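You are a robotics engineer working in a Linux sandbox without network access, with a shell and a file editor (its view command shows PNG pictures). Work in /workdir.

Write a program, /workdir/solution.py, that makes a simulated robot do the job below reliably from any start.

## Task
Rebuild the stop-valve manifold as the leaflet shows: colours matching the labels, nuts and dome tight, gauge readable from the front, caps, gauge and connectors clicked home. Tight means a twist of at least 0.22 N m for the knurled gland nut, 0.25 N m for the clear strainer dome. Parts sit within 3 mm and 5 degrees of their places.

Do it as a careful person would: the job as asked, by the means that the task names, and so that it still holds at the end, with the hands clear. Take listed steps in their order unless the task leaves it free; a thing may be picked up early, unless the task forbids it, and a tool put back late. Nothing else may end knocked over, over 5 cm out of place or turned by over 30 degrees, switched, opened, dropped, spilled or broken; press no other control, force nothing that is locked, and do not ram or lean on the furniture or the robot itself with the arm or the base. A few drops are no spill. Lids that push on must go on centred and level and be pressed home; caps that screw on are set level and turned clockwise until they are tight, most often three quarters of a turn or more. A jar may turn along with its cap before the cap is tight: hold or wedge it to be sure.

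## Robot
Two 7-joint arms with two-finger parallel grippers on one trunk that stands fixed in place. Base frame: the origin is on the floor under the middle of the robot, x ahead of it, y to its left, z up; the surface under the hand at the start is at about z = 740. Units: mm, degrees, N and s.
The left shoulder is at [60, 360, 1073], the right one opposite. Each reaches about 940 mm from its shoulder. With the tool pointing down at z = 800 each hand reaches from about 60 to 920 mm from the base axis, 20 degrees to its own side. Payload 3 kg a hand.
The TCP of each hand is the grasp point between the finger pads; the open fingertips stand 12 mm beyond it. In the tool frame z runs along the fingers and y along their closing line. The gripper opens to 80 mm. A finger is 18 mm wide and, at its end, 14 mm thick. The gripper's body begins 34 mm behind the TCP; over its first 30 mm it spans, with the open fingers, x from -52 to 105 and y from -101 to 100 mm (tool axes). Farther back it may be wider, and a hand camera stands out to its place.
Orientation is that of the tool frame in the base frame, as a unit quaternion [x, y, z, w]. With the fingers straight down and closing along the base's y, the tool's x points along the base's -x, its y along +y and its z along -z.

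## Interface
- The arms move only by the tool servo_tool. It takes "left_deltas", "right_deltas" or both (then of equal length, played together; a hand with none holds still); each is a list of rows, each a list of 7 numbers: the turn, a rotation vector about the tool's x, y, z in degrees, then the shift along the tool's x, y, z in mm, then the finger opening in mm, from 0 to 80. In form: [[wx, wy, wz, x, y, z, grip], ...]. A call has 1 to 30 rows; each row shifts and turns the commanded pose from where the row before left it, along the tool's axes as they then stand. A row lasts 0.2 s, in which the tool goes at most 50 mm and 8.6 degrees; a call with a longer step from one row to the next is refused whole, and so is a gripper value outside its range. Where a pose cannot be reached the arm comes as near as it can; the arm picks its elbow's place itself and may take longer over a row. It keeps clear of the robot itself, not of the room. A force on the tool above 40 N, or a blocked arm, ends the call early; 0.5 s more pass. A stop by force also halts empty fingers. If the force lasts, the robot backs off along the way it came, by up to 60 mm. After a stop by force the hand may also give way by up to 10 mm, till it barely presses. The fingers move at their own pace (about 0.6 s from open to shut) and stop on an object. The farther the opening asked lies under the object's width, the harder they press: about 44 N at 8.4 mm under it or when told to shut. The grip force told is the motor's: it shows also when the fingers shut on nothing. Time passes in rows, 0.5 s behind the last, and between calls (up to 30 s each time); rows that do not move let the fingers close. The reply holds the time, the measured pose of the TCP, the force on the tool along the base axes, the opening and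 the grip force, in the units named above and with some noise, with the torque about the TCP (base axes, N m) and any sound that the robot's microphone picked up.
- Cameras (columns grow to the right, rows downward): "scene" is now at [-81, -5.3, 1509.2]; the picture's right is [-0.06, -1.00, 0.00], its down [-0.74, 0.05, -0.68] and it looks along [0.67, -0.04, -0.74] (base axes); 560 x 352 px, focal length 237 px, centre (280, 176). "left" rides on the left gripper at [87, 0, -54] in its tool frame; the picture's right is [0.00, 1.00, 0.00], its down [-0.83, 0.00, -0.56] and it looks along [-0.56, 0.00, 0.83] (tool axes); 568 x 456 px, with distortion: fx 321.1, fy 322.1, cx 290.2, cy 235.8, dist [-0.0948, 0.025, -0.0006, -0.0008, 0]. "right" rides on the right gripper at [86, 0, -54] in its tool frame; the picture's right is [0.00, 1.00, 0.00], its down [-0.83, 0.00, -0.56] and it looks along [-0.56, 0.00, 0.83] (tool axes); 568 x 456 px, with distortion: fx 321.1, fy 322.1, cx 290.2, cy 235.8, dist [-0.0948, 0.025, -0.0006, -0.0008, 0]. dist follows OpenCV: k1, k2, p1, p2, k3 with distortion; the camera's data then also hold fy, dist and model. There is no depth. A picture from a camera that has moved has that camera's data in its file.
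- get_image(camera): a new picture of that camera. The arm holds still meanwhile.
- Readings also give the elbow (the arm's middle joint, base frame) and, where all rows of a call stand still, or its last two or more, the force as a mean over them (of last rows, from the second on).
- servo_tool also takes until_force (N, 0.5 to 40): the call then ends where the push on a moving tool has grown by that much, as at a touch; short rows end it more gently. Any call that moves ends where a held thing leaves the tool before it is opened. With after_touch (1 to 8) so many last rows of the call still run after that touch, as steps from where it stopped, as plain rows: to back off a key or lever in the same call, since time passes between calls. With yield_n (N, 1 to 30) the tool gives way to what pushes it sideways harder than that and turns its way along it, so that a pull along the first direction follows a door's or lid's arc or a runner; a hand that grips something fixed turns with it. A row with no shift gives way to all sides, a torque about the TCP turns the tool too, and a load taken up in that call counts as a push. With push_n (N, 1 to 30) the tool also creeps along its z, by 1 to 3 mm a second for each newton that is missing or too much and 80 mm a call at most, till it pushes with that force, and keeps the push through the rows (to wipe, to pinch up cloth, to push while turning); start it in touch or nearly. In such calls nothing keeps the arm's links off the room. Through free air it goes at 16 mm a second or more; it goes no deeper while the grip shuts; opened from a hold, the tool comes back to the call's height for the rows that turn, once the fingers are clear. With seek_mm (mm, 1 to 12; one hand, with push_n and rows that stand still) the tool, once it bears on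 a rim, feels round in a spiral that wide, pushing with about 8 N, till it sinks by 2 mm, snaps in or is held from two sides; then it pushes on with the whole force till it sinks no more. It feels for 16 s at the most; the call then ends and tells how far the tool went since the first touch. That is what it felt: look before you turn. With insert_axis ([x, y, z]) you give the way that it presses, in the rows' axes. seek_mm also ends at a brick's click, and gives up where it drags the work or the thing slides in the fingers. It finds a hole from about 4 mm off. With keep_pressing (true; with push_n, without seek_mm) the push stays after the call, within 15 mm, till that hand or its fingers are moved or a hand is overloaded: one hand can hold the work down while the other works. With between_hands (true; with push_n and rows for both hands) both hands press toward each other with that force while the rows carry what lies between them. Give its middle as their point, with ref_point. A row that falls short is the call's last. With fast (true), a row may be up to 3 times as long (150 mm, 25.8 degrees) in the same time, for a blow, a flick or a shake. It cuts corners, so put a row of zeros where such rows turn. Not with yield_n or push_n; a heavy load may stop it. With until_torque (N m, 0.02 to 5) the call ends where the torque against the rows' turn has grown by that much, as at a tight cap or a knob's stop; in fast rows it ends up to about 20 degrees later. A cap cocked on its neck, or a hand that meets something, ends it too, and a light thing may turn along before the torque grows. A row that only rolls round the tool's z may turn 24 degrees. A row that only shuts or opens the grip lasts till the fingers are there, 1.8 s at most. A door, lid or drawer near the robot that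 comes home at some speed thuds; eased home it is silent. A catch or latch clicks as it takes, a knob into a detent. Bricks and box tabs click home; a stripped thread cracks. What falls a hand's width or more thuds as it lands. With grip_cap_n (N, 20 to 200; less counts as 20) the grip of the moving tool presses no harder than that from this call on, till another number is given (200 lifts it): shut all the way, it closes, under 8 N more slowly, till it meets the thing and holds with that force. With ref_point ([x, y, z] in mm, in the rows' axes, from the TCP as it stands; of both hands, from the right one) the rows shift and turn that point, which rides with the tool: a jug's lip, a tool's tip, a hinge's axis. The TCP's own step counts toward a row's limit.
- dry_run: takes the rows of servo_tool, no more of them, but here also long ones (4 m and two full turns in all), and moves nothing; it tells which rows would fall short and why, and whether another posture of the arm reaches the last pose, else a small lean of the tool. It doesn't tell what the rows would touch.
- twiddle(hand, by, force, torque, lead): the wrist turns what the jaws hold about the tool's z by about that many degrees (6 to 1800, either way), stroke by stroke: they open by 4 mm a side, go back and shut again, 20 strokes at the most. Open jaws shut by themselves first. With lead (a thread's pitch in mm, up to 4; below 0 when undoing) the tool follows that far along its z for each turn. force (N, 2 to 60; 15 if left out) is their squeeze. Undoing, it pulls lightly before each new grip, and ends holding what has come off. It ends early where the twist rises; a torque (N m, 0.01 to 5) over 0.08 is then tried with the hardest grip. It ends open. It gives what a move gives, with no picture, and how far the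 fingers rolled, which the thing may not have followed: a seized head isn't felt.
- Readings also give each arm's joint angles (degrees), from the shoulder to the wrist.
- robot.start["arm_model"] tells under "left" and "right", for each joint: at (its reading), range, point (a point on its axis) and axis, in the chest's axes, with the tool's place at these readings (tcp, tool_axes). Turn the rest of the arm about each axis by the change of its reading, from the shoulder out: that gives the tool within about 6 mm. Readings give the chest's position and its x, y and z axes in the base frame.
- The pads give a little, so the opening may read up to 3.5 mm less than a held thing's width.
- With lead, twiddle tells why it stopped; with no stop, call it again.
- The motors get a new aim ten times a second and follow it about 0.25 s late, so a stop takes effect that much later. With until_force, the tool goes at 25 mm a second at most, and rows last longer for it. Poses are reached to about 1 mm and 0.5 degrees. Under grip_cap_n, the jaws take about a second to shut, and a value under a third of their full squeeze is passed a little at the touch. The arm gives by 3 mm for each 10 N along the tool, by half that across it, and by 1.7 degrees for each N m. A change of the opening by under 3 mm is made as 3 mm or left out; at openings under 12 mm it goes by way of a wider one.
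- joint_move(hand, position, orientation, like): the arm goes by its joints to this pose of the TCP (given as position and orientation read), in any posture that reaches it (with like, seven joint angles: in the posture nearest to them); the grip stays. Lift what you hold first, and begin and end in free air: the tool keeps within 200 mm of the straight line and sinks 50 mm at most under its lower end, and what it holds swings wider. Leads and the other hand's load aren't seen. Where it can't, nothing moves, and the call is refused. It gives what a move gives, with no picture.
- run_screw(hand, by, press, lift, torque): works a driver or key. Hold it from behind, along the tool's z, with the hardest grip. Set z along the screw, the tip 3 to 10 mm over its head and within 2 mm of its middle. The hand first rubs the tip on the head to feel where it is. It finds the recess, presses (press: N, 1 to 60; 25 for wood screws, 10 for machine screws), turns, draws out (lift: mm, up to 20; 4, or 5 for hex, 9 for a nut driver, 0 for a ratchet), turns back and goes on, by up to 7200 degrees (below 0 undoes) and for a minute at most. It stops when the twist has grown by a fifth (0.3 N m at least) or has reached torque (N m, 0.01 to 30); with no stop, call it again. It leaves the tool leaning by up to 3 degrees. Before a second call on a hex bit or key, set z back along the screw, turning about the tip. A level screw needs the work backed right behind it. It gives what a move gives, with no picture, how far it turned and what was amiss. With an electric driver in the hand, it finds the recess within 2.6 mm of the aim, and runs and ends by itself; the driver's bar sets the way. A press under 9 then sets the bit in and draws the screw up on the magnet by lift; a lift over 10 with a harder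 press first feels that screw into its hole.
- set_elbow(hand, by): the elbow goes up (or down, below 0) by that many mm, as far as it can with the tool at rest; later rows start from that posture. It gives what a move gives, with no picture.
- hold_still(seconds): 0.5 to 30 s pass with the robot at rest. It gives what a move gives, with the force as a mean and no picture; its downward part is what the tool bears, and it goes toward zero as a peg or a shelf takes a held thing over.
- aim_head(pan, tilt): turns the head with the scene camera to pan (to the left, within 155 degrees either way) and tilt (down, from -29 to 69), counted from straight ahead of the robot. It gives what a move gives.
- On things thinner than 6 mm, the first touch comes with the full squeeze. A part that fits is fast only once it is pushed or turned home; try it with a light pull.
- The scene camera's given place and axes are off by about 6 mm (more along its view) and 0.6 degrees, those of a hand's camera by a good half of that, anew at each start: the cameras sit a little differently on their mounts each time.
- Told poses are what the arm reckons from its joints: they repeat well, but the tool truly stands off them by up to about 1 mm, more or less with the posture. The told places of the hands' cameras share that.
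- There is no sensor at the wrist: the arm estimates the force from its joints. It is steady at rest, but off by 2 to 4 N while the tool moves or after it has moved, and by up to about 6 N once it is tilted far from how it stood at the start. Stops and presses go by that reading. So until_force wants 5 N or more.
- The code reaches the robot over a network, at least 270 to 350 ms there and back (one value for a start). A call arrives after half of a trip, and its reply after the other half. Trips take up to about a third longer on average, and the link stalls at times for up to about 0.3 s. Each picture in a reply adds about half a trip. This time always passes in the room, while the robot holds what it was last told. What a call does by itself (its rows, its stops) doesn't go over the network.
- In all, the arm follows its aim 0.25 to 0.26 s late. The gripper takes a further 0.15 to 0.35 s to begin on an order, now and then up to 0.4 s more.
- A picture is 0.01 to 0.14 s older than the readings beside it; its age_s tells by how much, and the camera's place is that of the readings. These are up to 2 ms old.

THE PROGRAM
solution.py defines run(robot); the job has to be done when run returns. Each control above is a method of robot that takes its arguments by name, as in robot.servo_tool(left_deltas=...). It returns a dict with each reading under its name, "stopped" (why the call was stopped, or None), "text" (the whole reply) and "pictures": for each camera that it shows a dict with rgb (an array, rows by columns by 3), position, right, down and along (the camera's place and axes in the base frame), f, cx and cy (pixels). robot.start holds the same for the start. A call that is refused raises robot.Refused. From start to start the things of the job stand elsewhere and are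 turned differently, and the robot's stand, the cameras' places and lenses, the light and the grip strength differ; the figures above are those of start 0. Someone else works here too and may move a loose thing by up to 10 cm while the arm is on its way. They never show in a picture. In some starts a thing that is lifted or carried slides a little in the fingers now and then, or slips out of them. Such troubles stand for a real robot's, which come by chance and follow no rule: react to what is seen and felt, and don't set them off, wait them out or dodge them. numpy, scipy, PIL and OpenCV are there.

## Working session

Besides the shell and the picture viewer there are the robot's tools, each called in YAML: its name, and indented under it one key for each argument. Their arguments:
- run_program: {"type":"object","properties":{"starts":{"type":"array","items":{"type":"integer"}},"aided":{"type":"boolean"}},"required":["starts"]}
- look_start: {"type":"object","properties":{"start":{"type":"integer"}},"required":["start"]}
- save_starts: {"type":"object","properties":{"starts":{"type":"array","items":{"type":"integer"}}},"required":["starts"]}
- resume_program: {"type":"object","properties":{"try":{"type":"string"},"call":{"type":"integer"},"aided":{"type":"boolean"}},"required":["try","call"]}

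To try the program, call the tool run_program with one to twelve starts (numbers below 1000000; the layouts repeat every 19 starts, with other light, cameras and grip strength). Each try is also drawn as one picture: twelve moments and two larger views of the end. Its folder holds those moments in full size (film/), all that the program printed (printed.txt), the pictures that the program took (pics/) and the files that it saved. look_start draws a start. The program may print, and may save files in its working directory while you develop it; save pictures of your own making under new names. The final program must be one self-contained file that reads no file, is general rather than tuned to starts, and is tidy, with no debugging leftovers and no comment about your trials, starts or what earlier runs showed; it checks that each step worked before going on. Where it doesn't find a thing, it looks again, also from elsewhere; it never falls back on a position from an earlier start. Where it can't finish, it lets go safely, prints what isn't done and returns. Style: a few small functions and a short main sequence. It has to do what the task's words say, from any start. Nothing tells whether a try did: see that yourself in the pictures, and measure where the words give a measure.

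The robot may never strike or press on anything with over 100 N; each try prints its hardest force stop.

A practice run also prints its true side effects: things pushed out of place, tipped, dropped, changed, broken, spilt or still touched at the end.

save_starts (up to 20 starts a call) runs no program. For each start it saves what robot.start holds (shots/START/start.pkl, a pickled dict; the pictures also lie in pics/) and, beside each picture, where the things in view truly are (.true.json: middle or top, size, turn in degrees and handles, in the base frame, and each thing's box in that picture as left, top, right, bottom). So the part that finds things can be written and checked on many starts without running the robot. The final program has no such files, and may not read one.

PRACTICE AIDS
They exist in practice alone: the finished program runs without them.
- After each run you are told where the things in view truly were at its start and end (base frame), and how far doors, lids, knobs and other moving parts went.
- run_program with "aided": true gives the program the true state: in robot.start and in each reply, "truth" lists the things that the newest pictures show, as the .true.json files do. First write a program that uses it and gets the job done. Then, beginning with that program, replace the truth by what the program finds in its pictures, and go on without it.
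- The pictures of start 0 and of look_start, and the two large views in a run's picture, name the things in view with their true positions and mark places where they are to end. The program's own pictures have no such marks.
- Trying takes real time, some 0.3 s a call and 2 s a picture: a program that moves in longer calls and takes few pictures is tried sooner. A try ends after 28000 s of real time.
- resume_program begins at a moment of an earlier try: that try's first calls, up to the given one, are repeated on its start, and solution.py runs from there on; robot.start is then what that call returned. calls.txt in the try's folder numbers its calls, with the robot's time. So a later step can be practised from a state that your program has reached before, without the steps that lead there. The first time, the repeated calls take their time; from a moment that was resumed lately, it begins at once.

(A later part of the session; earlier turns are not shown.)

```bash
cd /workdir && cat src/f_arm.py src/g_plan.py
```

```text
# ---------------------------------------------------------------- arms
# A station is a pose of the tool: x, y, z, yaw and tilt. Its yaw is not wrapped, so the wrist stays in its range.

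class Trouble(Exception):
    """A step did not work."""


class Stuck(Trouble):
    """A step did not work, and trying again will not help."""


def tool_at(station):
    return Pose(station[:3], attitude(*station[3:]))


def raised(station, rise):
    return station + (0, 0, rise, 0, 0)


def between(start, goal, stride):
    count = int(max(norm((goal - start)[:3]) / stride, norm((goal - start)[3:]) / 7.5)) + 1
    return np.linspace(start, goal, count + 1)[1:]


class Arm:
    STILL = [0] * 6
    BALL = np.array([(0, 0, -1), *(attitude(yaw, tilt)[:, 2] for tilt in (40, 75) for yaw in range(0, 360, 40))])

    def __init__(self, robot, hand):
        self.robot, self.hand, self.side = robot, hand, 1 if hand == "left" else -1
        self.shoulder = np.array([60, 360 * self.side, 1073])
        self.rest = np.array([380.0, 540 * self.side, 1060, 0, 0])
        self.opening, self.mount, self.white, self.clicked = 80.0, np.zeros(6), None, False
        self.load = self.grasp = self.held = None
        self.read(robot.start)

    def read(self, reply):
        self.tool = Pose(np.array(reply[f"{self.hand}_position"], float),
                         Rotation.from_quat(reply[f"{self.hand}_orientation"]).as_matrix())
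        self.gap, self.joints = reply[f"{self.hand}_finger_gap"], reply[f"{self.hand}_joint angles"]
        middle = self.middle_yaw(self.tool.pos)
        self.station = np.r_[self.tool.pos, middle + wrap(heading(self.tool.rot[:, 1]) - 90 - middle),
                             heading(-self.tool.rot[2, ::-2])]
        if self.load:
            self.load.pose = self.tool.outer(self.held)
            if "left the tool" in (reply["stopped"] or "") or self.gap < 2:
                self.load = None
                raise Trouble("it slipped out of the fingers")

    def call(self, control, **options):
        try:
            reply = getattr(self.robot, control)(**options)
        except self.robot.Refused as refusal:
            raise Trouble(f"{control} was refused: {refusal}")
        self.clicked |= any(line.startswith("heard") and ("snap" in line or "click" in line)
                            for line in reply["text"].splitlines())
        return reply

    def servo(self, rows, **options):
        """Plays rows of turn and shift; returns why it stopped short, if it did."""
        reply = self.call("servo_tool", **{f"{self.hand}_deltas": [[*map(float, row), self.opening] for row in rows]},
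                          **options)
        self.read(reply)
        return reply["stopped"]

    def follow(self, stations, **options):
        tools = [self.tool, *map(tool_at, stations)]
        steps = [before.inner(after) for before, after in zip(tools, tools[1:])]
        rows = [[*Rotation.from_matrix(step.rot).as_rotvec(degrees=True), *step.pos] for step in steps]
        return self.servo(rows + [self.STILL], **options)

    def go(self, goal, stride=45.0, within=2.0, **options):
        """Goes straight to a station; returns why it stopped short, if it did."""
        for _ in range(3 + len(between(self.station, goal, stride)) // 29):
            stopped = self.follow(between(self.station, goal, stride)[:29], **options)
            if stopped or norm((self.station - goal) * (1, 1, 1, 1.5, 1.5)) < within:
                return stopped
        return "out of reach"

    def move(self, goal, stride=45.0, within=2.0, **options):
        stopped = self.go(goal, stride, within, **options)
        if stopped:
            raise Trouble(f"the {self.hand} arm stopped: {stopped}")

    def sink(self, station, force):
        """Goes down slowly, to a little under a station, till it pushes with a force."""
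        goal = raised(station, -3 - 0.35 * force)
        self.follow(between(self.station, goal, max(1.4, norm(self.station - goal) / 28)), until_force=force)

    def roll(self, yaw, lead=0.0, **options):
        """Turns the upright tool about its own axis to a yaw, following a thread's lead."""
        angle = self.station[3] - yaw
        count = int(abs(angle) / 22.5) + 1
        return self.servo([np.array([0, 0, 1, 0, 0, lead / 360]) * angle / count] * count, **options)

    def grip(self, opening):
        if opening != self.opening:
            self.opening, self.load = float(opening), None
            self.servo([self.STILL])

    def release(self):
        if self.opening == 0 and self.gap > 2:
            self.grip(self.gap + 10)

    def withdraw(self):
        self.release()
        self.go(raised(self.station, 55), 20, within=12)

    def look(self):
        picture = self.call("get_image", camera=self.hand)["pictures"][self.hand]
        return View(picture, self.tool, self.gap, self.mount, self.white)

    @property
    def twisted(self):
        """Whether the elbow has wandered far from its place on top."""
        return abs(self.joints[2]) > 55

    def untwist(self):
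        self.read(self.call("joint_move", hand=self.hand, position=self.rest[:3].tolist(), orientation=[0, 1, 0, 0],
                            like=[0, 0, 0, 120, 0, 60, 0]))

    def middle_yaw(self, point):
        return heading(point[:3] - self.shoulder) - 45 * self.side

    def yaws(self, point, first=0.0, period=15):
        """The yaws, a period apart, that the wrist can take at a point."""
        middle = self.middle_yaw(point)
        yaws = middle + wrap(np.arange(first, first + 359, period) - middle)
        return yaws[np.abs(yaws - middle) < 152]

    def limb(self, tool):
        """The last joint, the wrist and the way from there to the elbow, with the elbow on top."""
        along = tool.rot[:, 2]
        last = tool.pos - 207 * along
        out = last - self.shoulder
        wrist = last - 88 * unit(out - along * (out @ along))
        span, back = norm(self.shoulder - wrist), unit(self.shoulder - wrist)
        bend = np.arccos(min(1, (392 ** 2 + span ** 2 - 326 ** 2) / (2 * 392 * span)))
        return last, wrist, np.cos(bend) * back + np.sin(bend) * unit(UP - back * back[2])

    def slack(self, station):
        """How many millimetres or degrees the arm is from the ends of its reach and the wrist's ranges."""
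        tool = tool_at(station)
        _, wrist, forearm = self.limb(tool)
        span = norm(wrist - self.shoulder)
        x, y, z = unit(forearm + 0.21 * UP) @ tool.rot
        nominal = self.middle_yaw(station) - station[3]
        roll = nominal + wrap(-heading((x, y)) - 45 * self.side - nominal)
        bend = heading((-z, np.hypot(x, y))) - min(15, abs(station[4]))
        return min(719 - span, span - 230, 280 + self.side * station[1], 154 - abs(roll), bend)

    def points(self, station, opening):
        """Points on the hand and on the underside of the wrist and the forearm."""
        tool = tool_at(station)
        last, wrist, forearm = self.limb(tool)
        across = unit(np.array([forearm[1], -forearm[0], 0]))
        balls = [(tool.apply((0, 0, -z)), 46) for z in (130, 160, 185)] + [((last + wrist) / 2, 54), (last, 54)]
        balls += [(wrist + side * across + far * forearm, 54) for side in (-50, 0, 50) for far in (0, 50, 100, 150)]
        return np.concatenate([tool.apply(hand_points(opening)), *(centre + radius * self.BALL for centre, radius in balls)])

    def strain(self, station, opening, space):
        """What a station costs: little when it is upright, well within reach and clear of things."""
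        slack = min(self.slack(station), self.slack(raised(station, 60)))
        if slack < 1:
            return np.inf
        twist = wrap(station[3] - heading(station[:3] - self.shoulder))
        return space.crowding(self.points(station, opening)) + abs(station[4]) / 12 + 12 / (slack + 2) + abs(twist) / 150

    def route(self, goal):
        """Stations that lead to the goal; a strained arm draws in and rights the hand before it turns it."""
        if min(map(self.slack, between(self.station, goal, 30))) > min(20, self.slack(self.station), self.slack(goal)) - 1:
            return np.array([self.station, goal])
        drawn = [end * (1, 1, 1, 1, 0) for end in (self.station, goal)]
        for end in drawn:
            reach = (end[:3] - self.shoulder)[:2]
            end[:2] = self.shoulder[:2] + unit(reach) * min(norm(reach), 590)
        return np.array([self.station, *drawn, goal])

    def travel(self, goal, space):
        """Rises, crosses clear of everything, and comes down on the goal."""
        route = self.route(goal)
        load = self.held.apply(shell(self.load.kind.body, 6)) if self.load else np.zeros((0, 3))
        stations = [route[0], *np.concatenate([between(a, b, 12) for a, b in zip(route, route[1:])])]
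        route[:, 2] = np.maximum(route[:, 2], max(
            station[2] + space.shortfall(np.concatenate([self.points(station, round(self.gap)), tool_at(station).apply(load)]))
            for station in stations))
        for station in (*route, goal):
            if norm(station - self.station) > 3:
                self.move(station, 25 if self.load else 45, within=8)

    def viewpoints(self, point, space):
        """Stations, spread round a point, from which the camera looks down on it."""
        stations = []
        for yaw in self.middle_yaw(point) + np.array([-130, -65, 0, 65, 130]):
            for slope in (15, 28, 42):
                rot = attitude(yaw, slope - 34)
                station = np.r_[point - rot @ (MOUNT_PLACE + 250 * MOUNT_TURN[:, 2]), yaw, slope - 34]
                if self.slack(station) > 8 and space.crowding(self.points(station, 80)) == 0:
                    stations.append(station)
                    break
        return stations if self.station[3] < self.middle_yaw(point) else stations[::-1]


# ---------------------------------------------------------------- loose parts

@dataclass(eq=False)
class Part:
    kind: Kind
    pose: Pose
    lost: bool = False      # it may not be where its pose says
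    fast: bool = False      # it has been screwed or pressed home
    searches: int = 0       # since it was last in a hand

    def points(self, spacing=1.4):
        return self.pose.apply(shell(self.kind.body, spacing))

    @property
    def middle(self):
        return self.pose.apply(self.kind.middle)

    @property
    def level(self):
        """Whether it stands on its foot or on its head."""
        return abs(self.pose.lean - 90) > 84

    @property
    def racked(self):
        return self.kind.tall and self.pose.lean < 6 and 3 < self.pose.pos[2] - TABLE < 10

    @property
    def visible(self):
        """Its body, without the foot that a rack's hole hides."""
        return self.kind.body + hiding([Ring(-1, 14, 40, 0, "brass")] * int(self.racked))

    def observed(self, views, span=4.5, reaches=(3, 2, 1.5), loosely=False):
        """The part as it lies in views, and how well it fits them."""
        turns = (8, 8, 8) if loosely or not self.level else (0, 0, 10 if self.kind == WHEEL else 0)
        pose, rating = settle(views, self.visible, self.pose, freedoms((8, 8, 3), turns), span, reaches)
        if self.kind.reversible and pose.lean > 90:
            pose = pose.moved(np.r_[0, 0, 0, 180 * pose.rot[:, 0]], self.kind.middle)
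        return Part(self.kind, read_dial(views, pose) if self.kind == GAUGE and pose.lean < 6 else pose), rating


def standing(kind):
    """The poses, over the origin, in which a part stands on the table or in a rack."""
    foot = TABLE + (7 if kind in (GAUGE, CONNECTOR) else 0)
    return [Pose(foot * UP, turn([0, 0, yaw])) for yaw in ((0, 15, 30) if kind == WHEEL else (0,))]


def fallen(kind):
    """Groups of poses, over the origin, in which a part may rest on the table, the plate, the rack or the casting."""
    groups = [[pose.rot for pose in standing(kind)]] + [[turn([0, 180, 0])]] * (not kind.reversible)
    for lean, first in itertools.product((60, 90) if kind == GAUGE else (90,), (0,) if kind.reversible else (0, 180)):
        groups.append([turn([0, 0, first + yaw]) @ turn([0, lean, 0]) for yaw in range(0, 180, 20)])
    return [[Pose((TABLE + floor + 0.5 - np.min(shell(kind.body, 6) @ rot[2])) * UP - rot @ kind.middle * (1, 1, 0), rot)
             for rot in rots for floor in (0, 8, 21, 46)] for rots in groups]


# ---------------------------------------------------------------- choosing how to take and set down a part

@dataclass
class Grasp:
    arm: Arm
    yaw: float
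    tilt: float
    height: float           # of the pads' middle on the part
    width: float
    wall: float = 0.0       # how far the pads are off the part's axis, along their closing line
    short: float = 0.0      # how far they stop short of it
    lowest: float = 0.0     # the height under which the tool would touch something

    @property
    def opening(self):
        return self.width + 11

    def station(self, part):
        yaw = self.yaw + (not part.level) * np.clip(wrap(heading(part.pose.rot[:, 2]) - self.yaw, 180), -15, 15)
        _, across, along = attitude(yaw, self.tilt).T
        pos = part.pose.apply(self.height * UP) + self.wall * across - self.short * unit(along * (1, 1, 0)) - 3 * along
        return np.r_[pos[:2], max(pos[2], self.lowest), yaw, self.tilt]

    def held(self, part):
        return tool_at(self.station(part)).inner(part.pose)

    def cover(self, part):
        """How much of the part's length lies between the pads; nothing if the part would meet the palm."""
        held, body = self.held(part), part.kind.body
        heights = np.arange(0, part.kind.height, 0.5)
        gripped = np.any([(heights > ring.bottom) & (heights < ring.top)
                          for ring in body if self.wall or abs(2 * ring.outer - self.width) < 3], 0)
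        x, _, z = held.apply(heights[gripped, None] * UP).T
        return np.sum((np.abs(x) < 8) & (np.abs(z - 3) < 8.5)) / 2 * (held.apply(shell(body, 6))[:, 2].min() > -31)


def grasps(arm, part, tilt, space):
    """The ways in which an arm can take a part at a tilt, each with its cost."""
    kind, floor = part.kind, max(TABLE, part.points(6)[:, 2].min() - 1)
    yaws = arm.yaws(part.middle) if part.level else arm.yaws(part.middle, heading(part.pose.rot[:, 2]), 180)
    shorts = (0, 5) if abs(tilt) > 25 and part.level else (0,)
    for yaw, grip, wall, short in itertools.product(yaws, kind.grips, {kind.wall, -kind.wall}, shorts):
        grasp = Grasp(arm, yaw, tilt, *grip, wall, short)
        station = grasp.station(part)
        if arm.slack(station) > 1:
            grasp.lowest = station[2] + space.overlap(tool_at(station).apply(hand_points(grasp.opening)), floor) + 1
            cover = grasp.cover(part)
            strain = arm.strain(grasp.station(part), grasp.opening, space) if cover >= 3 else np.inf
            if strain < np.inf:
                yield strain + 6 / cover + short / 3 + kind.grips.index(grip), grasp


def holding(held, foot, yaw):
    """The station that stands a part, held in this pose to the tool, upright on a point."""
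    tilt = heading(-held.rot[::-2, 2])
    return np.r_[foot - attitude(yaw, tilt) @ held.pos, yaw, tilt]


def cheapest(options):
    return min(options, key=lambda option: option[0], default=(np.inf, None))


def seating(grasp, kind, held, seat, space):
    """The cheapest yaw at which to bring a held part to its seat, with its cost."""
    arm, foot = grasp.arm, seat.pos + 22 * bool(kind.wall) * UP
    spin = heading(tool_at(holding(held, foot, 0)).outer(held).rot[:, 0])
    yaws = arm.yaws(foot, heading(seat.rot[:, 0]) - spin, kind.period) if kind.period else arm.yaws(foot)
    return cheapest((arm.strain(holding(held, foot, yaw), grasp.opening, space), yaw) for yaw in yaws)


def restings(grasp, kind, held, spots, space, limit=np.inf):
    """The stations at which a held part can be let go on the table, each with its cost; upright is cheapest."""
    arm, upright = grasp.arm, holding(held, UP, 0)[4]
    for lean, ease in itertools.product((0, -90, 90, 180), (0, 6, 12)):
        tilt = wrap(upright + lean) - ease * np.sign(wrap(upright + lean))
        heights = attitude(0, tilt)[2]
        depth = -np.min(held.apply(shell(kind.body, 3)) @ heights)
        drop = max(0, 2 - np.min(hand_points(grasp.opening) @ heights) - depth)
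        toll = (abs(lean) + ease + 2 * drop) / 3
        if not -61 < tilt < 41 or drop > 5 or toll + 1 > limit or ease and (abs(tilt) < 20 or kind.tall and not lean):
            continue
        for spot in spots:
            for yaw in arm.yaws(spot, period=30):
                aside = attitude(yaw, tilt) @ held.apply(kind.middle) * (1, 1, 0)
                station = np.r_[spot - aside + (depth + drop) * UP, yaw, tilt]
                cost = arm.strain(station, grasp.opening, space) + toll
                if abs(lean) == 90 and cost < np.inf:
                    cost += arm.strain(np.r_[spot + 28 * UP, yaw, -55 if lean < 0 else 35], grasp.opening, space)
                yield cost, station


def best_move(bench, part, seat, limit):
    """The cheapest way, under a limit, to bring a part to its seat or first to a clearing: cost, grasp, whether direct."""
    kind, space, spots = part.kind, bench.space(part), bench.clearings(part)
    plain = [Grasp(arm, 0, 0, *kind.grips[0], kind.wall) for arm in bench.arms]
    least = min(12, *(seating(grasp, replace(kind, period=0), grasp.held(Part(kind, seat)), seat, space)[0] for grasp in plain))
    best = limit, None, False
    for tilt in sorted(range(-60, 41, 5), key=abs):
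        if abs(tilt) / 12 + least > best[0]:
            break
        direct = part.pose.lean < 6 and (tilt == 0 if kind.screws or kind.wall else -26 < tilt < 21)
        for cost, grasp in sorted((pair for arm in bench.arms for pair in grasps(arm, part, tilt, space)), key=lambda pair: pair[0]):
            if direct and cost + least < best[0]:
                best = cheapest([best, (cost + seating(grasp, kind, grasp.held(part), seat, space)[0], grasp, True)])
            cost += least + 6
            detour, _ = cheapest(restings(grasp, kind, grasp.held(part), spots, space, best[0] - cost))
            best = cheapest([best, (cost + detour, grasp, False)])
    return best


def plan(bench, kind, port):
    """The part to take for a port, how to take it, and whether it can go straight there."""
    limit, chosen = np.inf, None
    for part in bench.loose:
        if part.kind == kind and not (part.lost or part.fast):
            limit, grasp, direct = best_move(bench, part, bench.seat(kind, port), limit)
            chosen = (part, grasp, direct) if grasp else chosen
    return chosen
```

```bash
cd /workdir && cat src/d_match.py src/d_search.py src/e_room.py; cat harness.py hooks.py exphead.py exp.sh dev.sh lg.sh data.py ed.py
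```

```text
# ---------------------------------------------------------------- finding things in pictures

def edge_pixels(view, body, pose):
    """The body's outline in a view: its points in the body's axes, their pixels and their normals there."""
    points, tangents = outline(body, pose.local(view.pos))
    pixels = view.project(pose.apply(points))
    return points, pixels, unit(view.project(pose.apply(points + 0.1 * tangents)) - pixels)[:, ::-1] * [1, -1]


def rate(views, body, pose, shifts=np.zeros((1, 3))):
    """How well, up to 1, the views' edges and colours agree with the body at each shift of its pose."""
    edges, colours = [], {}
    for view in views:
        points, pixels, normals = edge_pixels(view, body, pose)
        middle = pose.apply(points.mean(0))
        slides = (view.project(middle + shifts) - view.project(middle))[:, None]
        doubled = np.c_[normals[:, 0] ** 2 - normals[:, 1] ** 2, 2 * normals.prod(1)]
        edges.append([np.sum(sample(view.edges, pixels + slides) * doubled, -1), sample(view.mask, pixels + slides)])
        for colour, spots in skin(body, pose.local(view.pos)).items():
            spots = view.project(pose.apply(spots)) + slides
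            seen = sample(view.mask, spots)
            colours.setdefault(colour, []).append([likeness(sample(view.shades, spots), colour) * seen, seen])

    def mean(samples, prior):
        values, weights = np.concatenate(samples, -1).sum(-1)
        return np.maximum(values + prior, 0) / (weights + 10)

    return mean(edges, 0) * np.prod([mean(samples, 3) for samples in colours.values()], 0) ** (0.5 / len(colours))


def edge_offsets(view, pixels, normals, reach):
    """How far along each normal the nearest strong edge lies, and how much that is worth."""
    steps = np.arange(-reach - 1, reach + 1.01, 0.25)
    profile = sample(view.tones, pixels[:, None] + normals[:, None] * steps[:, None])
    rise = norm(profile[:, 4:] - profile[:, :-4], axis=-1)
    peak = np.argmax(rise * np.exp(-0.5 * (steps[2:-2] / reach) ** 2), 1)
    rise = rise * (np.abs(np.arange(rise.shape[1]) - peak[:, None]) <= 5)
    strength = rise.max(1)
    mass = np.maximum(rise - 0.7 * strength[:, None], 1e-9)
    worth = strength ** 2 / (strength ** 2 + 0.03 ** 2) * (sample(view.mask, pixels) > 0.99)
    return mass @ steps[2:-2] / mass.sum(1), worth


def refine(views, body, pose, ways, reaches):
    """Lays the body's outline on the views' edges. Ways are rows of shift and turn, as large as is likely."""
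    pivot, spent = shell(body, 6).mean(0), np.zeros(len(ways))
    for reach in reaches:
        slopes, measures = [], []
        for view in views:
            points, pixels, normals = edge_pixels(view, body, pose)
            measures.append(edge_offsets(view, pixels, normals, reach))
            slopes.append([np.sum((view.project(pose.moved(0.01 * way, pivot).apply(points)) - pixels) * normals, 1)
                           for way in ways])
        slopes, (offsets, worth) = 100 * np.hstack(slopes), np.hstack(measures)
        step = np.zeros(len(ways))
        for scale in np.geomspace(reach, 0.6, 5):
            weighted = slopes * worth / (1 + ((offsets - step @ slopes) / scale) ** 2)
            step = np.linalg.solve(weighted @ slopes.T + 2 * np.eye(len(step)), weighted @ offsets - 2 * spent)
        pose, spent = pose.moved(step @ ways, pivot), spent + step
    return pose


def freedoms(shifts, turns=(0, 0, 0)):
    ways = np.diag([*shifts, *turns]).astype(float)
    return ways[ways.any(1)]


def settle(views, body, pose, ways, span=4.5, reaches=(3, 2, 1.5)):
    """The best pose of the body within a span of the given one, and its rating."""
    shifts = ground((-span, span, -span, span), 1.0, 0).reshape(-1, 3)
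    pose = refine(views, body, pose.shifted(shifts[rate(views, body, pose, shifts).argmax()]), ways, reaches)
    return pose, rate(views, body, pose)[0]


def best_views(views, point, count=6):
    around = point + ground((-30, 30, -30, 30), 20, 0)
    return sorted(views, key=lambda view: -sample(view.mask, view.project(around)).mean() ** 3
                  * view.faces(point) / norm(view.pos - point))[:count]


def read_dial(views, pose):
    """The gauge's pose, turned about its axis so that its x points to the top of the dial."""
    angles = np.radians(np.arange(360))
    spots = pose.apply([GAUGE.body[-1].at(angles, radius, GAUGE.height) for radius in np.arange(3, 14.1, 0.5)])
    darkness = 0
    for view in views:
        pixels = view.project(spots)
        grey = sample(view.tones[..., 0], pixels)
        dark = np.clip(1 - grey / ndimage.maximum_filter1d(grey, 41, mode="wrap"), 0, 0.3) * sample(view.mask, pixels)
        darkness = darkness + np.sqrt(dark).mean(0)
    needle = np.argmax(ndimage.gaussian_filter1d(darkness, 2, mode="wrap"))
    return Pose(pose.pos, pose.rot @ turn([0, 0, needle - 135]))


def read_labels(views, manifold):
    """The colours of the three labels, from the first valve on."""
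    def match(colour, valve):
        spots = manifold.apply(ground((-90, -78, valve[1] - 20, valve[1] + 20), 2, 8))
        return sum(likeness(sample(view.shades, view.project(spots)), colour).mean()
                   for view in best_views(views, spots[0, 0]))
    return max(itertools.permutations(("red", "blue", "green")), key=lambda colours: sum(map(match, colours, VALVES)))


class Focus:
    """Many views laid over each other on level planes: each plane shows sharply what lies at its height."""
    LAYER = 4.0

    def __init__(self, views, area=AREA):
        self.views, self.area, self.planes = views, area, {}

    def plane(self, layer):
        """The edges and shades of a plane."""
        if layer not in self.planes:
            coarse = ground(self.area, 5 * CELL, TABLE + layer * self.LAYER)
            total = 1e-6
            for view in self.views:
                weight = np.clip(unit(view.pos - coarse)[..., 2:], 0, 1) ** 6 * view.faces(coarse)[..., None]
                fine = cv2.resize(np.float32(np.dstack([view.project(coarse), weight])), None, fx=5, fy=5)
                seen = cv2.remap(view.masked, fine[..., :2].copy(), None, cv2.INTER_LINEAR)
                total = total + seen * fine[..., 2:] / np.float32([*view.white, 255])
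            balanced = total[..., :3] / total[..., 3:]
            self.planes[layer] = edges_of(tones_of(balanced), total[..., 3] > 0.01), shades_of(balanced)
        return self.planes[layer]

    def gather(self, points, maps):
        """The mean, for each cell as the origin, of what maps(layer, index) holds at the points."""
        cells = np.round((points - TABLE * UP) / (-CELL, -CELL, self.LAYER)).astype(int)
        return sum(np.roll(maps(layer, i), (x, y), (0, 1)) for i, (x, y, layer) in enumerate(cells)) / len(cells)

    def scores(self, body, pose, colour_map):
        """How well the body, seen from above, fits when its pose is shifted to each cell."""
        eye = pose.local(pose.pos + 1e4 * UP)
        points, tangents = outline(body, eye)
        x, y, _ = (tangents @ pose.rot.T).T
        doubled = np.float32([x * x - y * y, -2 * x * y]).T
        edges = self.gather(pose.apply(points), lambda layer, i: cv2.transform(self.plane(layer)[0], doubled[i:i + 1]))
        colours = [self.gather(pose.apply(spots), lambda layer, _: colour_map(layer, colour))
                   for colour, spots in skin(body, eye).items()]
        return np.maximum(edges, 0) * np.prod(colours, 0) ** (0.5 / len(colours))

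    def proposals(self, body, poses, count):
        """The likeliest places of a body, each in the best of the poses (which stand over the origin)."""
        colour_map = lru_cache(40)(lambda layer, colour: likeness(self.plane(layer)[1], colour))
        best = choice = 0
        for index, pose in enumerate(poses):
            scores = self.scores(body, pose, colour_map)
            best, choice = np.maximum(best, scores), np.where(scores > best, index, choice)
        peaks = np.argwhere(best == cv2.dilate(best, np.ones((11, 11))))
        peaks = peaks[np.argsort(-best[tuple(peaks.T)])[:count]]
        cells = ground(self.area, CELL, 0)
        return [poses[choice[i, j]].shifted(cells[i, j]) for i, j in peaks]


# ---------------------------------------------------------------- room to move

def cells_of(points, cell=CELL):
    """The indices of the points in a map of the area."""
    counts = np.subtract(AREA[1::2], AREA[::2]) // cell
    return tuple(np.clip((points[..., :2] - AREA[::2]) // cell, 0, counts - 1).astype(int).T)


def disc(radius):
    return cv2.getStructuringElement(cv2.MORPH_ELLIPSE, (2 * int(np.ceil(radius / CELL)) + 1,) * 2)


def stereo_points(first, second):
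    """What two views taken side by side both see, matched in their pictures of the table's plane."""
    a, b = sorted((first, second), key=lambda view: view.pos[1])
    step = 1.5
    grid = ground((a.pos[0] - 10, a.pos[0] + 900, a.pos[1] - 700, a.pos[1] + 520), step, TABLE)
    pixels = a.project(grid), b.project(grid)
    matcher = cv2.StereoSGBM_create(-8, 112, 5, P1=600, P2=3600, disp12MaxDiff=1, uniquenessRatio=8,
                                    speckleWindowSize=80, speckleRange=1, mode=cv2.STEREO_SGBM_MODE_SGBM_3WAY)
    shift = matcher.compute(sample(a.rgb, pixels[0]), sample(b.rgb, pixels[1])) / 16
    columns = np.clip(np.arange(shift.shape[1]) - np.round(shift).astype(int), 0, shift.shape[1] - 1)
    good = (shift > -8) & (sample(a.mask, pixels[0]) * np.take_along_axis(sample(b.mask, pixels[1]), columns, 1) > 0.99)
    share = shift[good] * step / (shift[good] * step + b.pos[1] - a.pos[1])
    return grid[good] + share[:, None] * (a.pos - grid[good])


def relief(views):
    """The height of everything in the area; zero where it was not seen."""
    maps = []
    for first, second in zip(views, views[1:]):
        if abs(first.pos[0] - second.pos[0]) < 10 and 40 < abs(first.pos[1] - second.pos[1]) < 100:
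            points = stereo_points(first, second)
            maps.append(np.zeros(ground(AREA, 2 * CELL, 0).shape[:2], np.float32))
            np.maximum.at(maps[-1], cells_of(points, 2 * CELL), points[:, 2])
    maps = np.sort(maps, 0)[::-1]
    heights = np.take_along_axis(maps, np.maximum(1, ((maps > 0).sum(0) - 1) // 2)[None], 0)[0]
    return cv2.resize(cv2.medianBlur(heights, 3), None, fx=2, fy=2, interpolation=cv2.INTER_NEAREST)


def painted(clouds):
    """The height map of clouds of points."""
    heights = np.zeros(ground(AREA, CELL, 0).shape[:2], np.float32)
    for points in clouds:
        np.maximum.at(heights, cells_of(points), points[:, 2])
    return heights


@cache
def hand_points(opening):
    """Points on the gripper and its camera, in the tool's axes."""
    finger = np.concatenate([box((-9, 0, -5.5), (9, 14, 11.5), 4), box((-9, 8, -14), (9, 20, -7), 4),
                             box((-9, 14, -34), (9, 26, -17), 4)]) + (0, opening / 2, 0)
    return np.concatenate([finger, finger * (1, -1, 1), box((-21, -102, -115), (21, 102, -34), 7),
                           box((-52, -14, -82), (-27, 14, -45), 7), box((74, -14, -83), (110, 14, -50), 7),
                           box((21, -14, -115), (95, 14, -70), 9)])


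class Space:
    """Tells how near points come to the measured things and to the scenery, whose heights tend to read high."""
    COSTS = {14: 0, 8: 0.5, 4: 1.5, 2: 4}

    def __init__(self, things, scenery):
        self.things, self.heights = things, np.maximum(things, scenery)
        self.solid = cv2.dilate(things, disc(2))
        self.maps = {margin: cv2.dilate(self.heights, disc(margin)) + margin for margin in self.COSTS}

    def overlap(self, points, floor=TABLE):
        """How far the points have to rise to be just clear of the measured things and a floor."""
        return np.max(np.maximum(self.solid[cells_of(points)], floor) + 1.5 - points[:, 2])

    def crowding(self, points):
        """Zero with room to spare, more with less, infinite in touch."""
        if self.overlap(points) > 0:
            return np.inf
        cells, heights = cells_of(points), points[:, 2]
        for margin, cost in self.COSTS.items():
            depth = np.max(self.maps[margin][cells] - heights)
            if depth < 0:
                return cost
        return 8 + depth if depth < 20 else np.inf

    def shortfall(self, points):
        """How far the points have to rise to have room to spare, also over a part that stands where none is known."""
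        return np.max(np.maximum(self.maps[14][cells_of(points)], TABLE + 66) - points[:, 2])


# ======== development harness
import pickle as _pk, time as _time, traceback as _tb
np.set_printoptions(precision=1, suppress=True, linewidth=200)
_LOG = open('log.txt', 'w'); _VIEWS = []; _S = dict(tag='', truth=[], calls=0, clock=0)
def _log(*a): print('[%d]' % _S['calls'], *a, file=_LOG, flush=True)
def _ang(p): return np.array([np.degrees(np.arcsin(p.rot[0, 2])), np.degrees(np.arcsin(p.rot[1, 2]))])
class _Robot:
    def __init__(self, robot): self._r = robot; self.start = robot.start; self.Refused = robot.Refused
    def __getattr__(self, name):
        def f(**k):
            r = getattr(self._r, name)(**k); _S['calls'] += 1; _S['clock'] = r.get('clock', _S['clock'])
            if r.get('truth'): _S['truth'] = r['truth']
            extra = [l for l in r['text'].split('\n') if any(w in l for w in ('heard', 'stopped', 'rolled', 'first touch', 'seek', 'felt'))]
            if extra and name != 'dry_run':
                h = k.get('hand') or ('left' if 'left_deltas' in k else 'right')
                _log('   ', name, {a: b for a, b in k.items() if 'deltas' not in a and a != 'insert_axis'}, np.array(r[h + '_position']), 'F', np.array(r[h + '_force']), 'gap', r[h + '_finger_gap'], ' | '.join(extra).replace('the force on the tool changed by as much as was asked', 'TOUCH').replace("; the commanded pose now lies on the row's line, as far along as the tool got", '')[:260])
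            return r
        return f
def _wrap(name, after=None, before=None, owner=None):
    owner = owner or globals(); get = (lambda: owner[name]) if isinstance(owner, dict) else (lambda: getattr(owner, name)); f = get()
    def g(*a, **k):
        pre = before(*a, **k) if before else None
        r = f(*a, **k)
        if after: after(r, pre, *a, **k)
        return r
    if isinstance(owner, dict): owner[name] = g
    else: setattr(owner, name, g)
def _look(v, pre, arm):
    _VIEWS.append(dict(tag=_S['tag'], call=_S['calls'], hand=arm.hand, tool=(v.tool.pos, v.tool.rot), gap=v.gap, mount=arm.mount, white=arm.white, truth=_S['truth'], pic={k: x for k, x in v.picture.items() if k != 'rgb'}))
    v.number = len(_VIEWS) - 1
_EV = []
def _ev(what, views, **k): _EV.append(dict(what=what, views=[getattr(v, 'number', -1) for v in views], **k))
def _truth(part):
    c = [t for t in _S['truth'] if part.kind.name.split()[-1] in t['name']]
    if not c: return ''
    t = min(c, key=lambda t: norm(t['centre'][:2] - part.middle[:2])); return 'err %s' % (part.middle - t['centre'])
exec(open('/workdir/hooks.py').read())
_run = run
def run(robot):
    t = _time.time()
    try: _run(_Robot(robot))
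    except Exception: _log(_tb.format_exc()); print(_tb.format_exc()[-500:])
    _pk.dump(dict(views=_VIEWS, events=_EV), open('views.pkl', 'wb')); print('calls', _S['calls'], 'clock', _S['clock'], 'real', round(_time.time() - t))
def _p(r, pre, bench, kind, port):
    _S['tag'] = kind.name
    if not r: return _log('PLAN none', kind.name)
    part, g, direct = r
    _log('PLAN', kind.name, port, part.pose.pos, 'lean %.0f' % part.pose.lean, g.arm.hand, 'yaw %.0f tilt %.0f h %.0f' % (g.yaw, g.tilt, g.height), '' if direct else 'STAGE', 't=%.0f cpu %.0fs J3 %s' % (_S['clock'], _time.process_time() - pre, [round(a.joints[2]) for a in bench.arms]))
_wrap('plan', _p, lambda *a: _time.process_time())
def _o(r, pre, part, views, *a, **k):
    if _S['tag'] and a:
        s = r[0]
        _log('  seen #%d' % views[-1].number, s.pose.pos, 'lean %.0f spin %.0f' % (s.pose.lean, heading(s.pose.rot[:, 0])), 'rate %.2f last %.2f' % (r[1], rate(views[-1:], s.visible, s.pose)[0]), _truth(s))
        _ev('observe', views, kind=s.kind.name, pose=(s.pose.pos, s.pose.rot))
    elif _S.get('searching'): _S['cands'].append((r[1], r[0]))
_wrap('observed', _o, owner=Part)
_wrap('pick', lambda r, pre, b, part, g: _log('  held', g.arm.held.pos, _ang(g.arm.held), 'gap', g.arm.gap))
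def _ih(r, pre, kind, held, view):
    _log('  inhand #%d' % view.number, 'r %.2f' % rate([view], kind.body, view.tool.outer(held))[0], '' if r is held else 'SLID %s %s r %.2f' % (r.apply(kind.middle) - held.apply(kind.middle), _ang(r) - _ang(held), rate([view], kind.body, view.tool.outer(r))[0]))
    _ev('inhand', [view], kind=kind.name, pose=(held.pos, held.rot))
_wrap('in_hand', _ih)
_wrap('settle', lambda r, *a, **k: _S.update(rating=r[1]))
def _sp(r, pre, bench, port, views, cover=()):
    m = bench.manifold
    _log('  port', m.apply((*port, 0)), 'moved', m.apply((*port, 0)) - pre.apply((*port, 0)), 'yaw %.2f rate %.2f' % (heading(m.rot[:, 0]), _S['rating']))
_wrap('sight', _sp, lambda b, *a: b.manifold, owner=Bench)
_wrap('sink', lambda r, pre, arm, st, f: _log('  sink', f, 'short %.1f' % (arm.station[2] - st[2]), 'side', (arm.station - st)[:2], 'yaw %.0f tilt %.1f' % tuple(arm.station[3:])), owner=Arm)
_wrap('look', _look, owner=Arm)
def _in(r, pre, bench, kind, port, views):
    rises = np.arange(-3, 25, 0.5); x = rate(views, seated(kind, port) + hiding(PORTS + bench.fitted), bench.manifold, rises[:, None] * UP)
    seat = bench.seat(kind, port); extra = ''
    if kind == GAUGE: extra = 'dial %.1f' % wrap(heading(read_dial(views, seat).rot[:, 0]) - heading(seat.rot[:, 0]))
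    _log('  INSPECT #%d' % (len(_VIEWS) - 1), kind.name, 'rise %.1f rate %.2f' % (rises[x.argmax()], x.max()), 'clicked', [a.clicked for a in bench.arms], _truth(Part(kind, seat)), extra)
    _ev('inspect', views, kind=kind.name, port=port, fitted=[tuple(vars(g).values()) for g in bench.fitted], pose=(bench.manifold.pos, bench.manifold.rot))
_wrap('seen_on', _in, owner=Bench)
def _sb(bench, part, port): _log('SEARCH', part.kind.name, part.middle); _S.update(tag='', searching=True, cands=[])
def _sa(r, pre, bench, part, port):
    _S['searching'] = False
    _log('FOUND' if not part.lost else 'NOT FOUND', part.middle, 'lean %.0f' % part.pose.lean, _truth(part), '#%d' % (len(_VIEWS) - 1))
    _log('   truth', [(t['centre'], t['tilt']) for t in _S['truth'] if part.kind.name.split()[-1] in t['name']])
_wrap('search', _sa, _sb, owner=Bench)
def _f(r, pre, bench, kind, focus, groups, count):
    if _S.get('searching'):
        _log('   cands', *['%.2f %s L%.0f;' % (x, p.middle.round(), p.pose.lean) for x, p in sorted(_S['cands'], key=lambda c: -c[0])[:5]]); _S['cands'] = []
        _ev('find', focus.views, kind=kind.name, area=focus.area); _pk.dump(dict(loose=[(p.kind.name, p.pose.pos, p.pose.rot, p.lost) for p in bench.loose], fitted=[tuple(vars(g).values()) for g in bench.fitted], manifold=(bench.manifold.pos, bench.manifold.rot), scenery=bench.scenery.astype(np.float16)), open('find%d.pkl' % len(_VIEWS), 'wb'))
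_wrap('find', _f, owner=Bench)
_wrap('survey', lambda r, pre, b, v: _log('SURVEY', len(b.known()), b.manifold.pos), owner=Bench)
_wrap('set_down', lambda r, pre, b, arm: _log('  SET DOWN', pre.middle, 'lean %.0f' % pre.pose.lean, 'lost', pre.lost, arm.station), lambda b, arm: arm.load)
def _r(r, pre, arm, yaw, lead=0.0, **k):
    if lead: _log('  stroke %.0f' % (pre - arm.station[3]), arm.station[:3], 'STOP' if r else '')
_wrap('roll', _r, lambda arm, *a, **k: arm.station[3], owner=Arm)
_print = print
def print(*a, **k):
    _print(*a, **k)
    if 'file' not in k: _print('[%d] PRINT' % _S['calls'], *a, file=_LOG, flush=True)

np.set_printoptions(precision=2, suppress=True, linewidth=200)
import re as _re, time as _time
class R:
    def __init__(s, r): s._r = r; s.start = r.start; s.Refused = r.Refused; s.quiet = False
    def __getattr__(s, name):
        def f(**k):
            t = _time.time(); r = getattr(s._r, name)(**k); s.last = r
            h = k.get('hand') or k.get('camera') or ('left' if 'left_deltas' in k else 'right')
            if name != 'get_image' and not s.quiet:
                extra = [l for l in r['text'].split('\n') if any(w in l for w in ('heard', 'stopped', 'rolled', 'first touch', 'seek', 'felt'))]
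                rot = Rotation.from_quat(r[h + '_orientation']).as_matrix()
                print('%.0fs/%.0f' % (r['clock'], _time.time() - t), name[:5], {a: b for a, b in k.items() if 'deltas' not in a and a not in ('hand', 'insert_axis')}, np.array(r[h + '_position']), 'yaw %.0f' % (heading(rot[:, 1]) - 90), 'F', np.array(r[h + '_force']), 'Tz', r[h + '_ft_torque'][2], 'gap', r[h + '_finger_gap'], r[h + '_grip_force'], ' | '.join(extra).replace('the force on the tool changed by as much as was asked', 'TOUCH')[:130])
            return r
        return f
    def truth(s, hand, *words):
        r = s.get_image(camera=hand)
        print('   truth', [(t['name'][-12:], list(map(float, t['centre'])), t.get('tilt'), t.get('yaw')) for t in r.get('truth', []) if any(w in t['name'] for w in words)])
#!/bin/bash
# exp.sh file.py : solution.py = sol.py + experiment
cd /workdir; python3 build.py; cat sol.py exphead.py $1 > solution.py; python3 -m py_compile solution.py && echo built
#!/bin/bash
cd /workdir; python3 build.py; python3 - <<'X'
h=open('harness.py').read().replace("exec(open('/workdir/hooks.py').read())\n",open('hooks.py').read())
open('solution.py','w').write(open('sol.py').read()+h)
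X
python3 -m py_compile solution.py && echo built
#!/bin/bash
# lg.sh folder from to : compact log
sed -n "/$2/,/${3:-zzzz}/p" /workdir/runs/$1/log.txt | grep -v "stroke [0-9]* \[.*\] $\|until_torque\|TOUCH$" | sed -e 's/  */ /g' -e 's/; the commanded.*//' -e 's/it sank and bears.*/OK/' -e 's/stopped in row [0-9]* ([a-z]* hand)//' -e 's/the [a-z]* tool went since the first touch/went/' -e "s/servo_tool //" -e 's/clicked //' | cut -c1-${W:-175}
import glob,pickle,json,re,numpy as np,cv2
def folder(s): return [d for d in glob.glob('/workdir/runs/01[012]_start*') if d.endswith('start%d'%s)][0]
def survey(s):
    d=folder(s); S=pickle.load(open(d+'/survey.pkl','rb'))
    fs=[f for f in sorted(glob.glob(d+'/pics/*.png')) if not f.split('/')[-1].startswith('000') and 'scene' not in f]
    assert len(fs)==len(S['log'])
    T={}
    for f,l in zip(fs,S['log']):
        l['pic']['rgb']=cv2.imread(f)[:,:,::-1].copy(); l['file']=f
        for t in l['truth']: T[(t['name'],tuple(t['centre']))]=t
    for t in S['scene_truth']: T[(t['name'],tuple(t['centre']))]=t
    return S['log'],list(T.values()),S['model']
def views(s,n=12):
    from sol import View,paper_white,Pose
    log,T,m=survey(s); M=pickle.load(open('/workdir/mounts2.pkl','rb'))
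    V={h:[View(l['pic'],Pose(l['pos'],l['rot']),l['gap'],M[s,h],None) for l in log if l['hand']==h][:n] for h in('left','right')}
    for h in V:
        w=paper_white(V[h][:12])
        for v in V[h]: v.white=w
    return V,T
def draw(v,body,pose,size=200,half=None,tag=''):
    import sol
    pts,px,n=sol.edge_pixels(v,body,pose); c=(px.min(0)+px.max(0))/2; r=half or int(np.ptp(px,axis=0).max()/2*1.25+4)
    k=size/(2*r); A=np.array([[-k,0,size/2+k*c[0]],[0,-k,size/2+k*c[1]]])
    im=cv2.warpAffine((255*(v.rgb[:,:,::-1]/255)**.75).astype(np.uint8),A,(size,size),flags=cv2.INTER_CUBIC)
    ok=sol.sample(v.mask,px)>.99
    for p,o in zip(px@A[:,:2].T+A[:,2],ok): cv2.circle(im,(int(p[0]*8),int(p[1]*8)),6,(0,255,0) if o else (255,0,255),-1,cv2.LINE_AA,3)
    cv2.putText(im,tag,(2,11),0,.38,(0,255,255))
    return im
def sheet(ims,cols,name='/workdir/pics/m1.png'):
    ims=list(ims)
    while len(ims)%cols: ims.append(ims[0]*0)
    cv2.imwrite(name,np.vstack([np.hstack(ims[i:i+cols]) for i in range(0,len(ims),cols)]))
def body_of(n):
    import sol
    c=n.split()[0]
    return sol.cartridge_body(c) if 'cartridge' in n else sol.cap_body(c) if 'cap' in n else sol.NUT if 'nut' in n else sol.WHEEL if 'wheel' in n else sol.SEAL if 'ring' in n else sol.CONNECTOR if 'conn' in n else sol.STRAINER if 'gauze' in n else sol.DOME if 'dome' in n else sol.GAUGE
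def run13():
    from sol import View,Pose
    L=pickle.load(open('/workdir/runs/013_start11/log.pkl','rb')); M=pickle.load(open('/workdir/mounts2.pkl','rb'))
    fs=[f for f in sorted(glob.glob('/workdir/runs/013_start11/pics/*.png')) if not f.split('/')[-1].startswith('000')]
    V,T=views(11); out=[]
    for l,f in zip(L,fs):
        l['pic']['rgb']=cv2.imread(f)[:,:,::-1].copy()
        out.append(View(l['pic'],Pose(l['pos'],l['rot']),l['gap'],M[11,l['hand']],V[l['hand']][0].white))
    return out,L
def logged(folder):
    import sol
    L=pickle.load(open('/workdir/runs/'+folder+'/views.pkl','rb'))
    fs=[f for f in sorted(glob.glob('/workdir/runs/'+folder+'/pics/*.png'),key=lambda f:int(f.split('/')[-1].split('_')[0])) if not f.split('/')[-1].startswith('000')]
    assert len(fs)==len(L['views']),(len(fs),len(L['views']))
    last={l['hand']:l for l in L['views']}
    def get(i):
        l=L['views'][i]; pic=dict(l['pic'],rgb=cv2.imread(fs[i])[:,:,::-1].copy())
        v=sol.View(pic,sol.Pose(*l['tool']),l['gap'],last[l['hand']]['mount'],last[l['hand']]['white']); v.truth=l['truth']; v.number=i
        return v
    return L,get
def kind_named(name):
    import sol
    return {k.name:k for k,_ in sol.leaflet(('red','blue','green'))}[name]
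def true_pose(truths,kind,near):
    import sol
    c=[t for t in truths if kind.name.split()[-1] in t['name'] and not('dome' in t['name'] and kind.name=='strainer') and 'thumb' not in t['name']]
    if not c: return None
    t=min(c,key=lambda t:np.linalg.norm(t['centre'][:2]-near[:2]))
    if np.linalg.norm(t['centre'][:2]-near[:2])>8: return None
    return sol.Pose(np.array([*t['centre'][:2],t['foot_top_z'][0]],float)),t
def sub(p, *pairs):
    p='/workdir/src/'+p if '/' not in p else p
    s=open(p).read()
    for a,b in pairs:
        assert s.count(a)==1,(p,a,s.count(a))
        s=s.replace(a,b)
    open(p,'w').write(s)
```

View /workdir/start0/pics/000_scene.png

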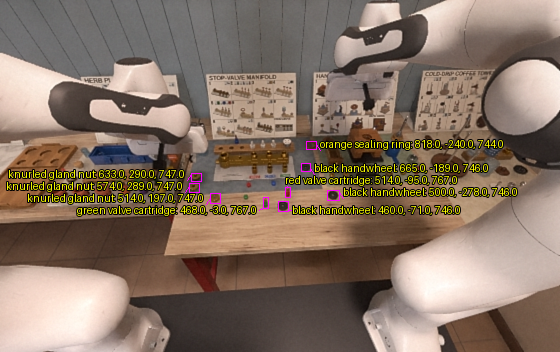

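```bash
cd /workdir && ls runs | tail -20; ./lg.sh 024_start11 "PLAN sealing" | head -70
```

```text
012_start18
013_start11
014_start4
014_start7
015_start7
016_start11
016_start13
016_start4
016_start7
017_start7
018_start7
019_start7
020_start7
021_start13
022_start13
023_start13
024_start11
024_start13
024_start3
024_start7
[396] PLAN sealing ring (0, 130) [ 686.9 -349.1 740.4] lean 0 right yaw 60 tilt 0 h 12 t=819 cpu 1s J3 [1, 48]
[400] seen #96 [ 687. -348.1 739.8] lean 0 spin 0 rate 0.65 last 0.65 err [ 1. -0.1 -0.2]
[402] seen #97 [ 687.1 -348.1 739.9] lean 0 spin 0 rate 0.68 last 0.63 err [ 1.1 -0.1 -0.2]
[404] seen #98 [ 686.9 -348.1 740.1] lean 0 spin 0 rate 0.64 last 0.45 err [ 0.9 -0.1 0. ]
[405] held [-0.3 22.8 15.1] [-0.1 -0.1] gap 7.0
[410] inhand #100 r 0.28 SLID [-1.8 -0. 0.2] [ 1.6 -0. ] r 0.40
[410] port [651.9 17.1 740.3] moved [-0.6 0.9 0. ] yaw -0.63 rate 0.39
[413] sink 6 short 17.2 side [0.7 0.6] yaw 30 tilt -1.4
[414] {'push_n': 10, 'seek_mm': 4} [664.8 -0.8 818.8] F [-0.8 0.1 4.6] gap 6.8 went: [2.2, 2.2, 0.1] | : OK
[420] sink 12 short 5.4 side [0.8 0.6] yaw -45 tilt -0.1
[422] port [651.6 16.8 740.3] moved [-0.4 -0.3 0. ] yaw -0.66 rate 0.24
[422] INSPECT #101 sealing ring rise 12.5 rate 0.20 [True, False] err [ -3.4 -1.2 -12.8] 
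[422] SEARCH sealing ring [651.6 16.8 790.2]
[435] port [651.5 17.3 739.2] moved [-0.1 0.4 -1.1] yaw -0.85 rate 0.35
[435] INSPECT #106 sealing ring rise 11.0 rate 0.39 [True, False] err [ -3.5 -0.7 -13.8] 
[435] FOUND [651.5 17.3 800.2] lean 0 err [-3.5 -0.7 -2.8] #106
[435] truth [([655.0, 18.0, 803.0], 32)]
[444] sink 12 short 17.8 side [ 0.8 -1.5] yaw 0 tilt 0.0
[446] port [651.5 17.3 739.2] moved [0. 0. 0.] yaw -0.85 rate 0.17
[446] INSPECT #107 sealing ring rise 15.5 rate 0.17 [True, False] err [ -2.5 -0.7 -13.8] 
[446] SEARCH sealing ring [651.5 17.3 789.2]
[457] port [651.6 17.2 739.8] moved [ 0.1 -0.1 0.6] yaw -0.96 rate 0.34
[457] INSPECT #112 sealing ring rise 11.5 rate 0.40 [True, False] err [ -2.4 -0.8 -13.3] 
[457] FOUND [651.6 17.2 801.2] lean 0 err [-2.4 -0.8 -1.8] #112
[457] truth [([654.0, 18.0, 803.0], 31)]
[466] sink 12 short 17.4 side [ 0.4 -1.5] yaw 0 tilt 0.1
[468] port [651.6 17.2 739.8] moved [0. 0. 0.] yaw -0.96 rate 0.16
[468] INSPECT #113 sealing ring rise 14.0 rate 0.17 [True, False] err [ -2.4 -0.8 -13.3] 
[468] SEARCH sealing ring [651.6 17.2 789.7]
[479] port [651.8 17. 739.4] moved [ 0.2 -0.1 -0.4] yaw -1.08 rate 0.33
[479] INSPECT #118 sealing ring rise 6.0 rate 0.39 [True, False] err [ -2.2 -1. -13.7] 
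[479] FOUND [651.8 17. 795.3] lean 0 err [-2.2 -1. -7.7] #118
[479] truth [([654.0, 18.0, 803.0], 31)]
[488] sink 12 short 17.5 side [ 0.8 -1.2] yaw -0 tilt 0.0
[490] port [651.8 17. 739.4] moved [0. 0. 0.] yaw -1.08 rate 0.18
[490] INSPECT #119 sealing ring rise 15.0 rate 0.17 [True, False] err [ -2.2 -1. -13.7] 
[490] PLAN none sealing ring
[490] PRINT sealing ring: none is seen where a hand can take it
[490] PRINT Not done: sealing ring
[490] PRINT Not done: strainer
[490] PRINT Not done: dome
[490] PLAN gauge (0, 63) [ 735.8 -258.5 743.6] lean 0 right yaw -60 tilt 0 h 42 t=1031 cpu 1s J3 [45, -15]
[493] seen #120 [ 735.3 -257.3 745.9] lean 0 spin 1 rate 0.46 last 0.50 
[495] seen #121 [ 735.2 -257.4 747.8] lean 0 spin -1 rate 0.53 last 0.50 
[497] seen #122 [ 735.2 -257.2 748.2] lean 0 spin -1 rate 0.54 last 0.46 
[498] held [ 0.7 0.1 44.4] [-0.1 -0.1] gap 38.4
[503] inhand #124 r 0.33 
[503] port [651.2 -49.8 740.7] moved [0.7 0.2 1.3] yaw -0.42 rate 0.38
[506] sink 6 short 1.7 side [0.6 0.3] yaw -59 tilt -0.1
[507] sink 28 short 0.2 side [-0.4 0.3] yaw -59 tilt -0.2
[510] port [651. -49.4 740.7] moved [-0.2 0.4 0. ] yaw -0.43 rate 0.41
[510] INSPECT #125 gauge rise 0.5 rate 0.56 [True, True] dial 2.0
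[510] PLAN connector (-58, 0) [736.2 -92.9 746.5] lean 0 right yaw -15 tilt 0 h 41 t=1071 cpu 1s J3 [45, -26]
[513] seen #126 [736.8 -92.8 746.8] lean 0 spin 0 rate 0.51 last 0.51 err [0.8 0.2 0.2]
[515] seen #127 [736.6 -92.3 747.5] lean 0 spin 0 rate 0.53 last 0.51 err [0.6 0.7 0.9]
[517] seen #128 [736.2 -92.2 748. ] lean 0 spin 0 rate 0.48 last 0.32 err [0.2 0.8 1.4]
[518] held [ 0.2 -0.1 43.6] [-0.2 0.1] gap 10.5
[524] inhand #130 r 0.43 
[524] port [ 592.9 -112.3 740.4] moved [ 0.4 -0.4 -0.2] yaw -0.37 rate 0.54
[527] sink 6 short 12.0 side [0.5 0.5] yaw -45 tilt -0.0
[528] {'push_n': 10, 'seek_mm': 4} [ 592.6 -112.3 813.1] F [0.9 1.5 1.9] gap 10.5 went: [-0.8, -0.5, -6.8] | : OK
[529] sink 28 short 0.0 side [0.5 0. ] yaw -45 tilt -0.0
[532] port [ 593.2 -112.5 740.4] moved [ 0.3 -0.2 0. ] yaw -0.56 rate 0.48
[532] INSPECT #131 connector rise 0.0 rate 0.48 [True, True] err [ 1.2 0.5 -0.2] 
[532] PLAN connector (-58, -66) [ 736. -143.1 746.8] lean 0 right yaw 165 tilt 0 h 41 t=1113 cpu 1s J3 [45, -24]
[536] seen #132 [ 737.1 -141.9 747.6] lean 0 spin 0 rate 0.48 last 0.48 err [2.1 1.1 1. ]
[538] seen #133 [ 737.3 -142.1 748.1] lean 0 spin 0 rate 0.56 last 0.56 err [2.3 0.9 1.5]
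[540] seen #134 [ 737. -142.3 747.9] lean 0 spin 0 rate 0.53 last 0.41 err [2. 0.7 1.3]
[541] held [ 0.3 0. 44.5] [-0.4 -0.1] gap 10.5
[547] inhand #136 r 0.40 
```

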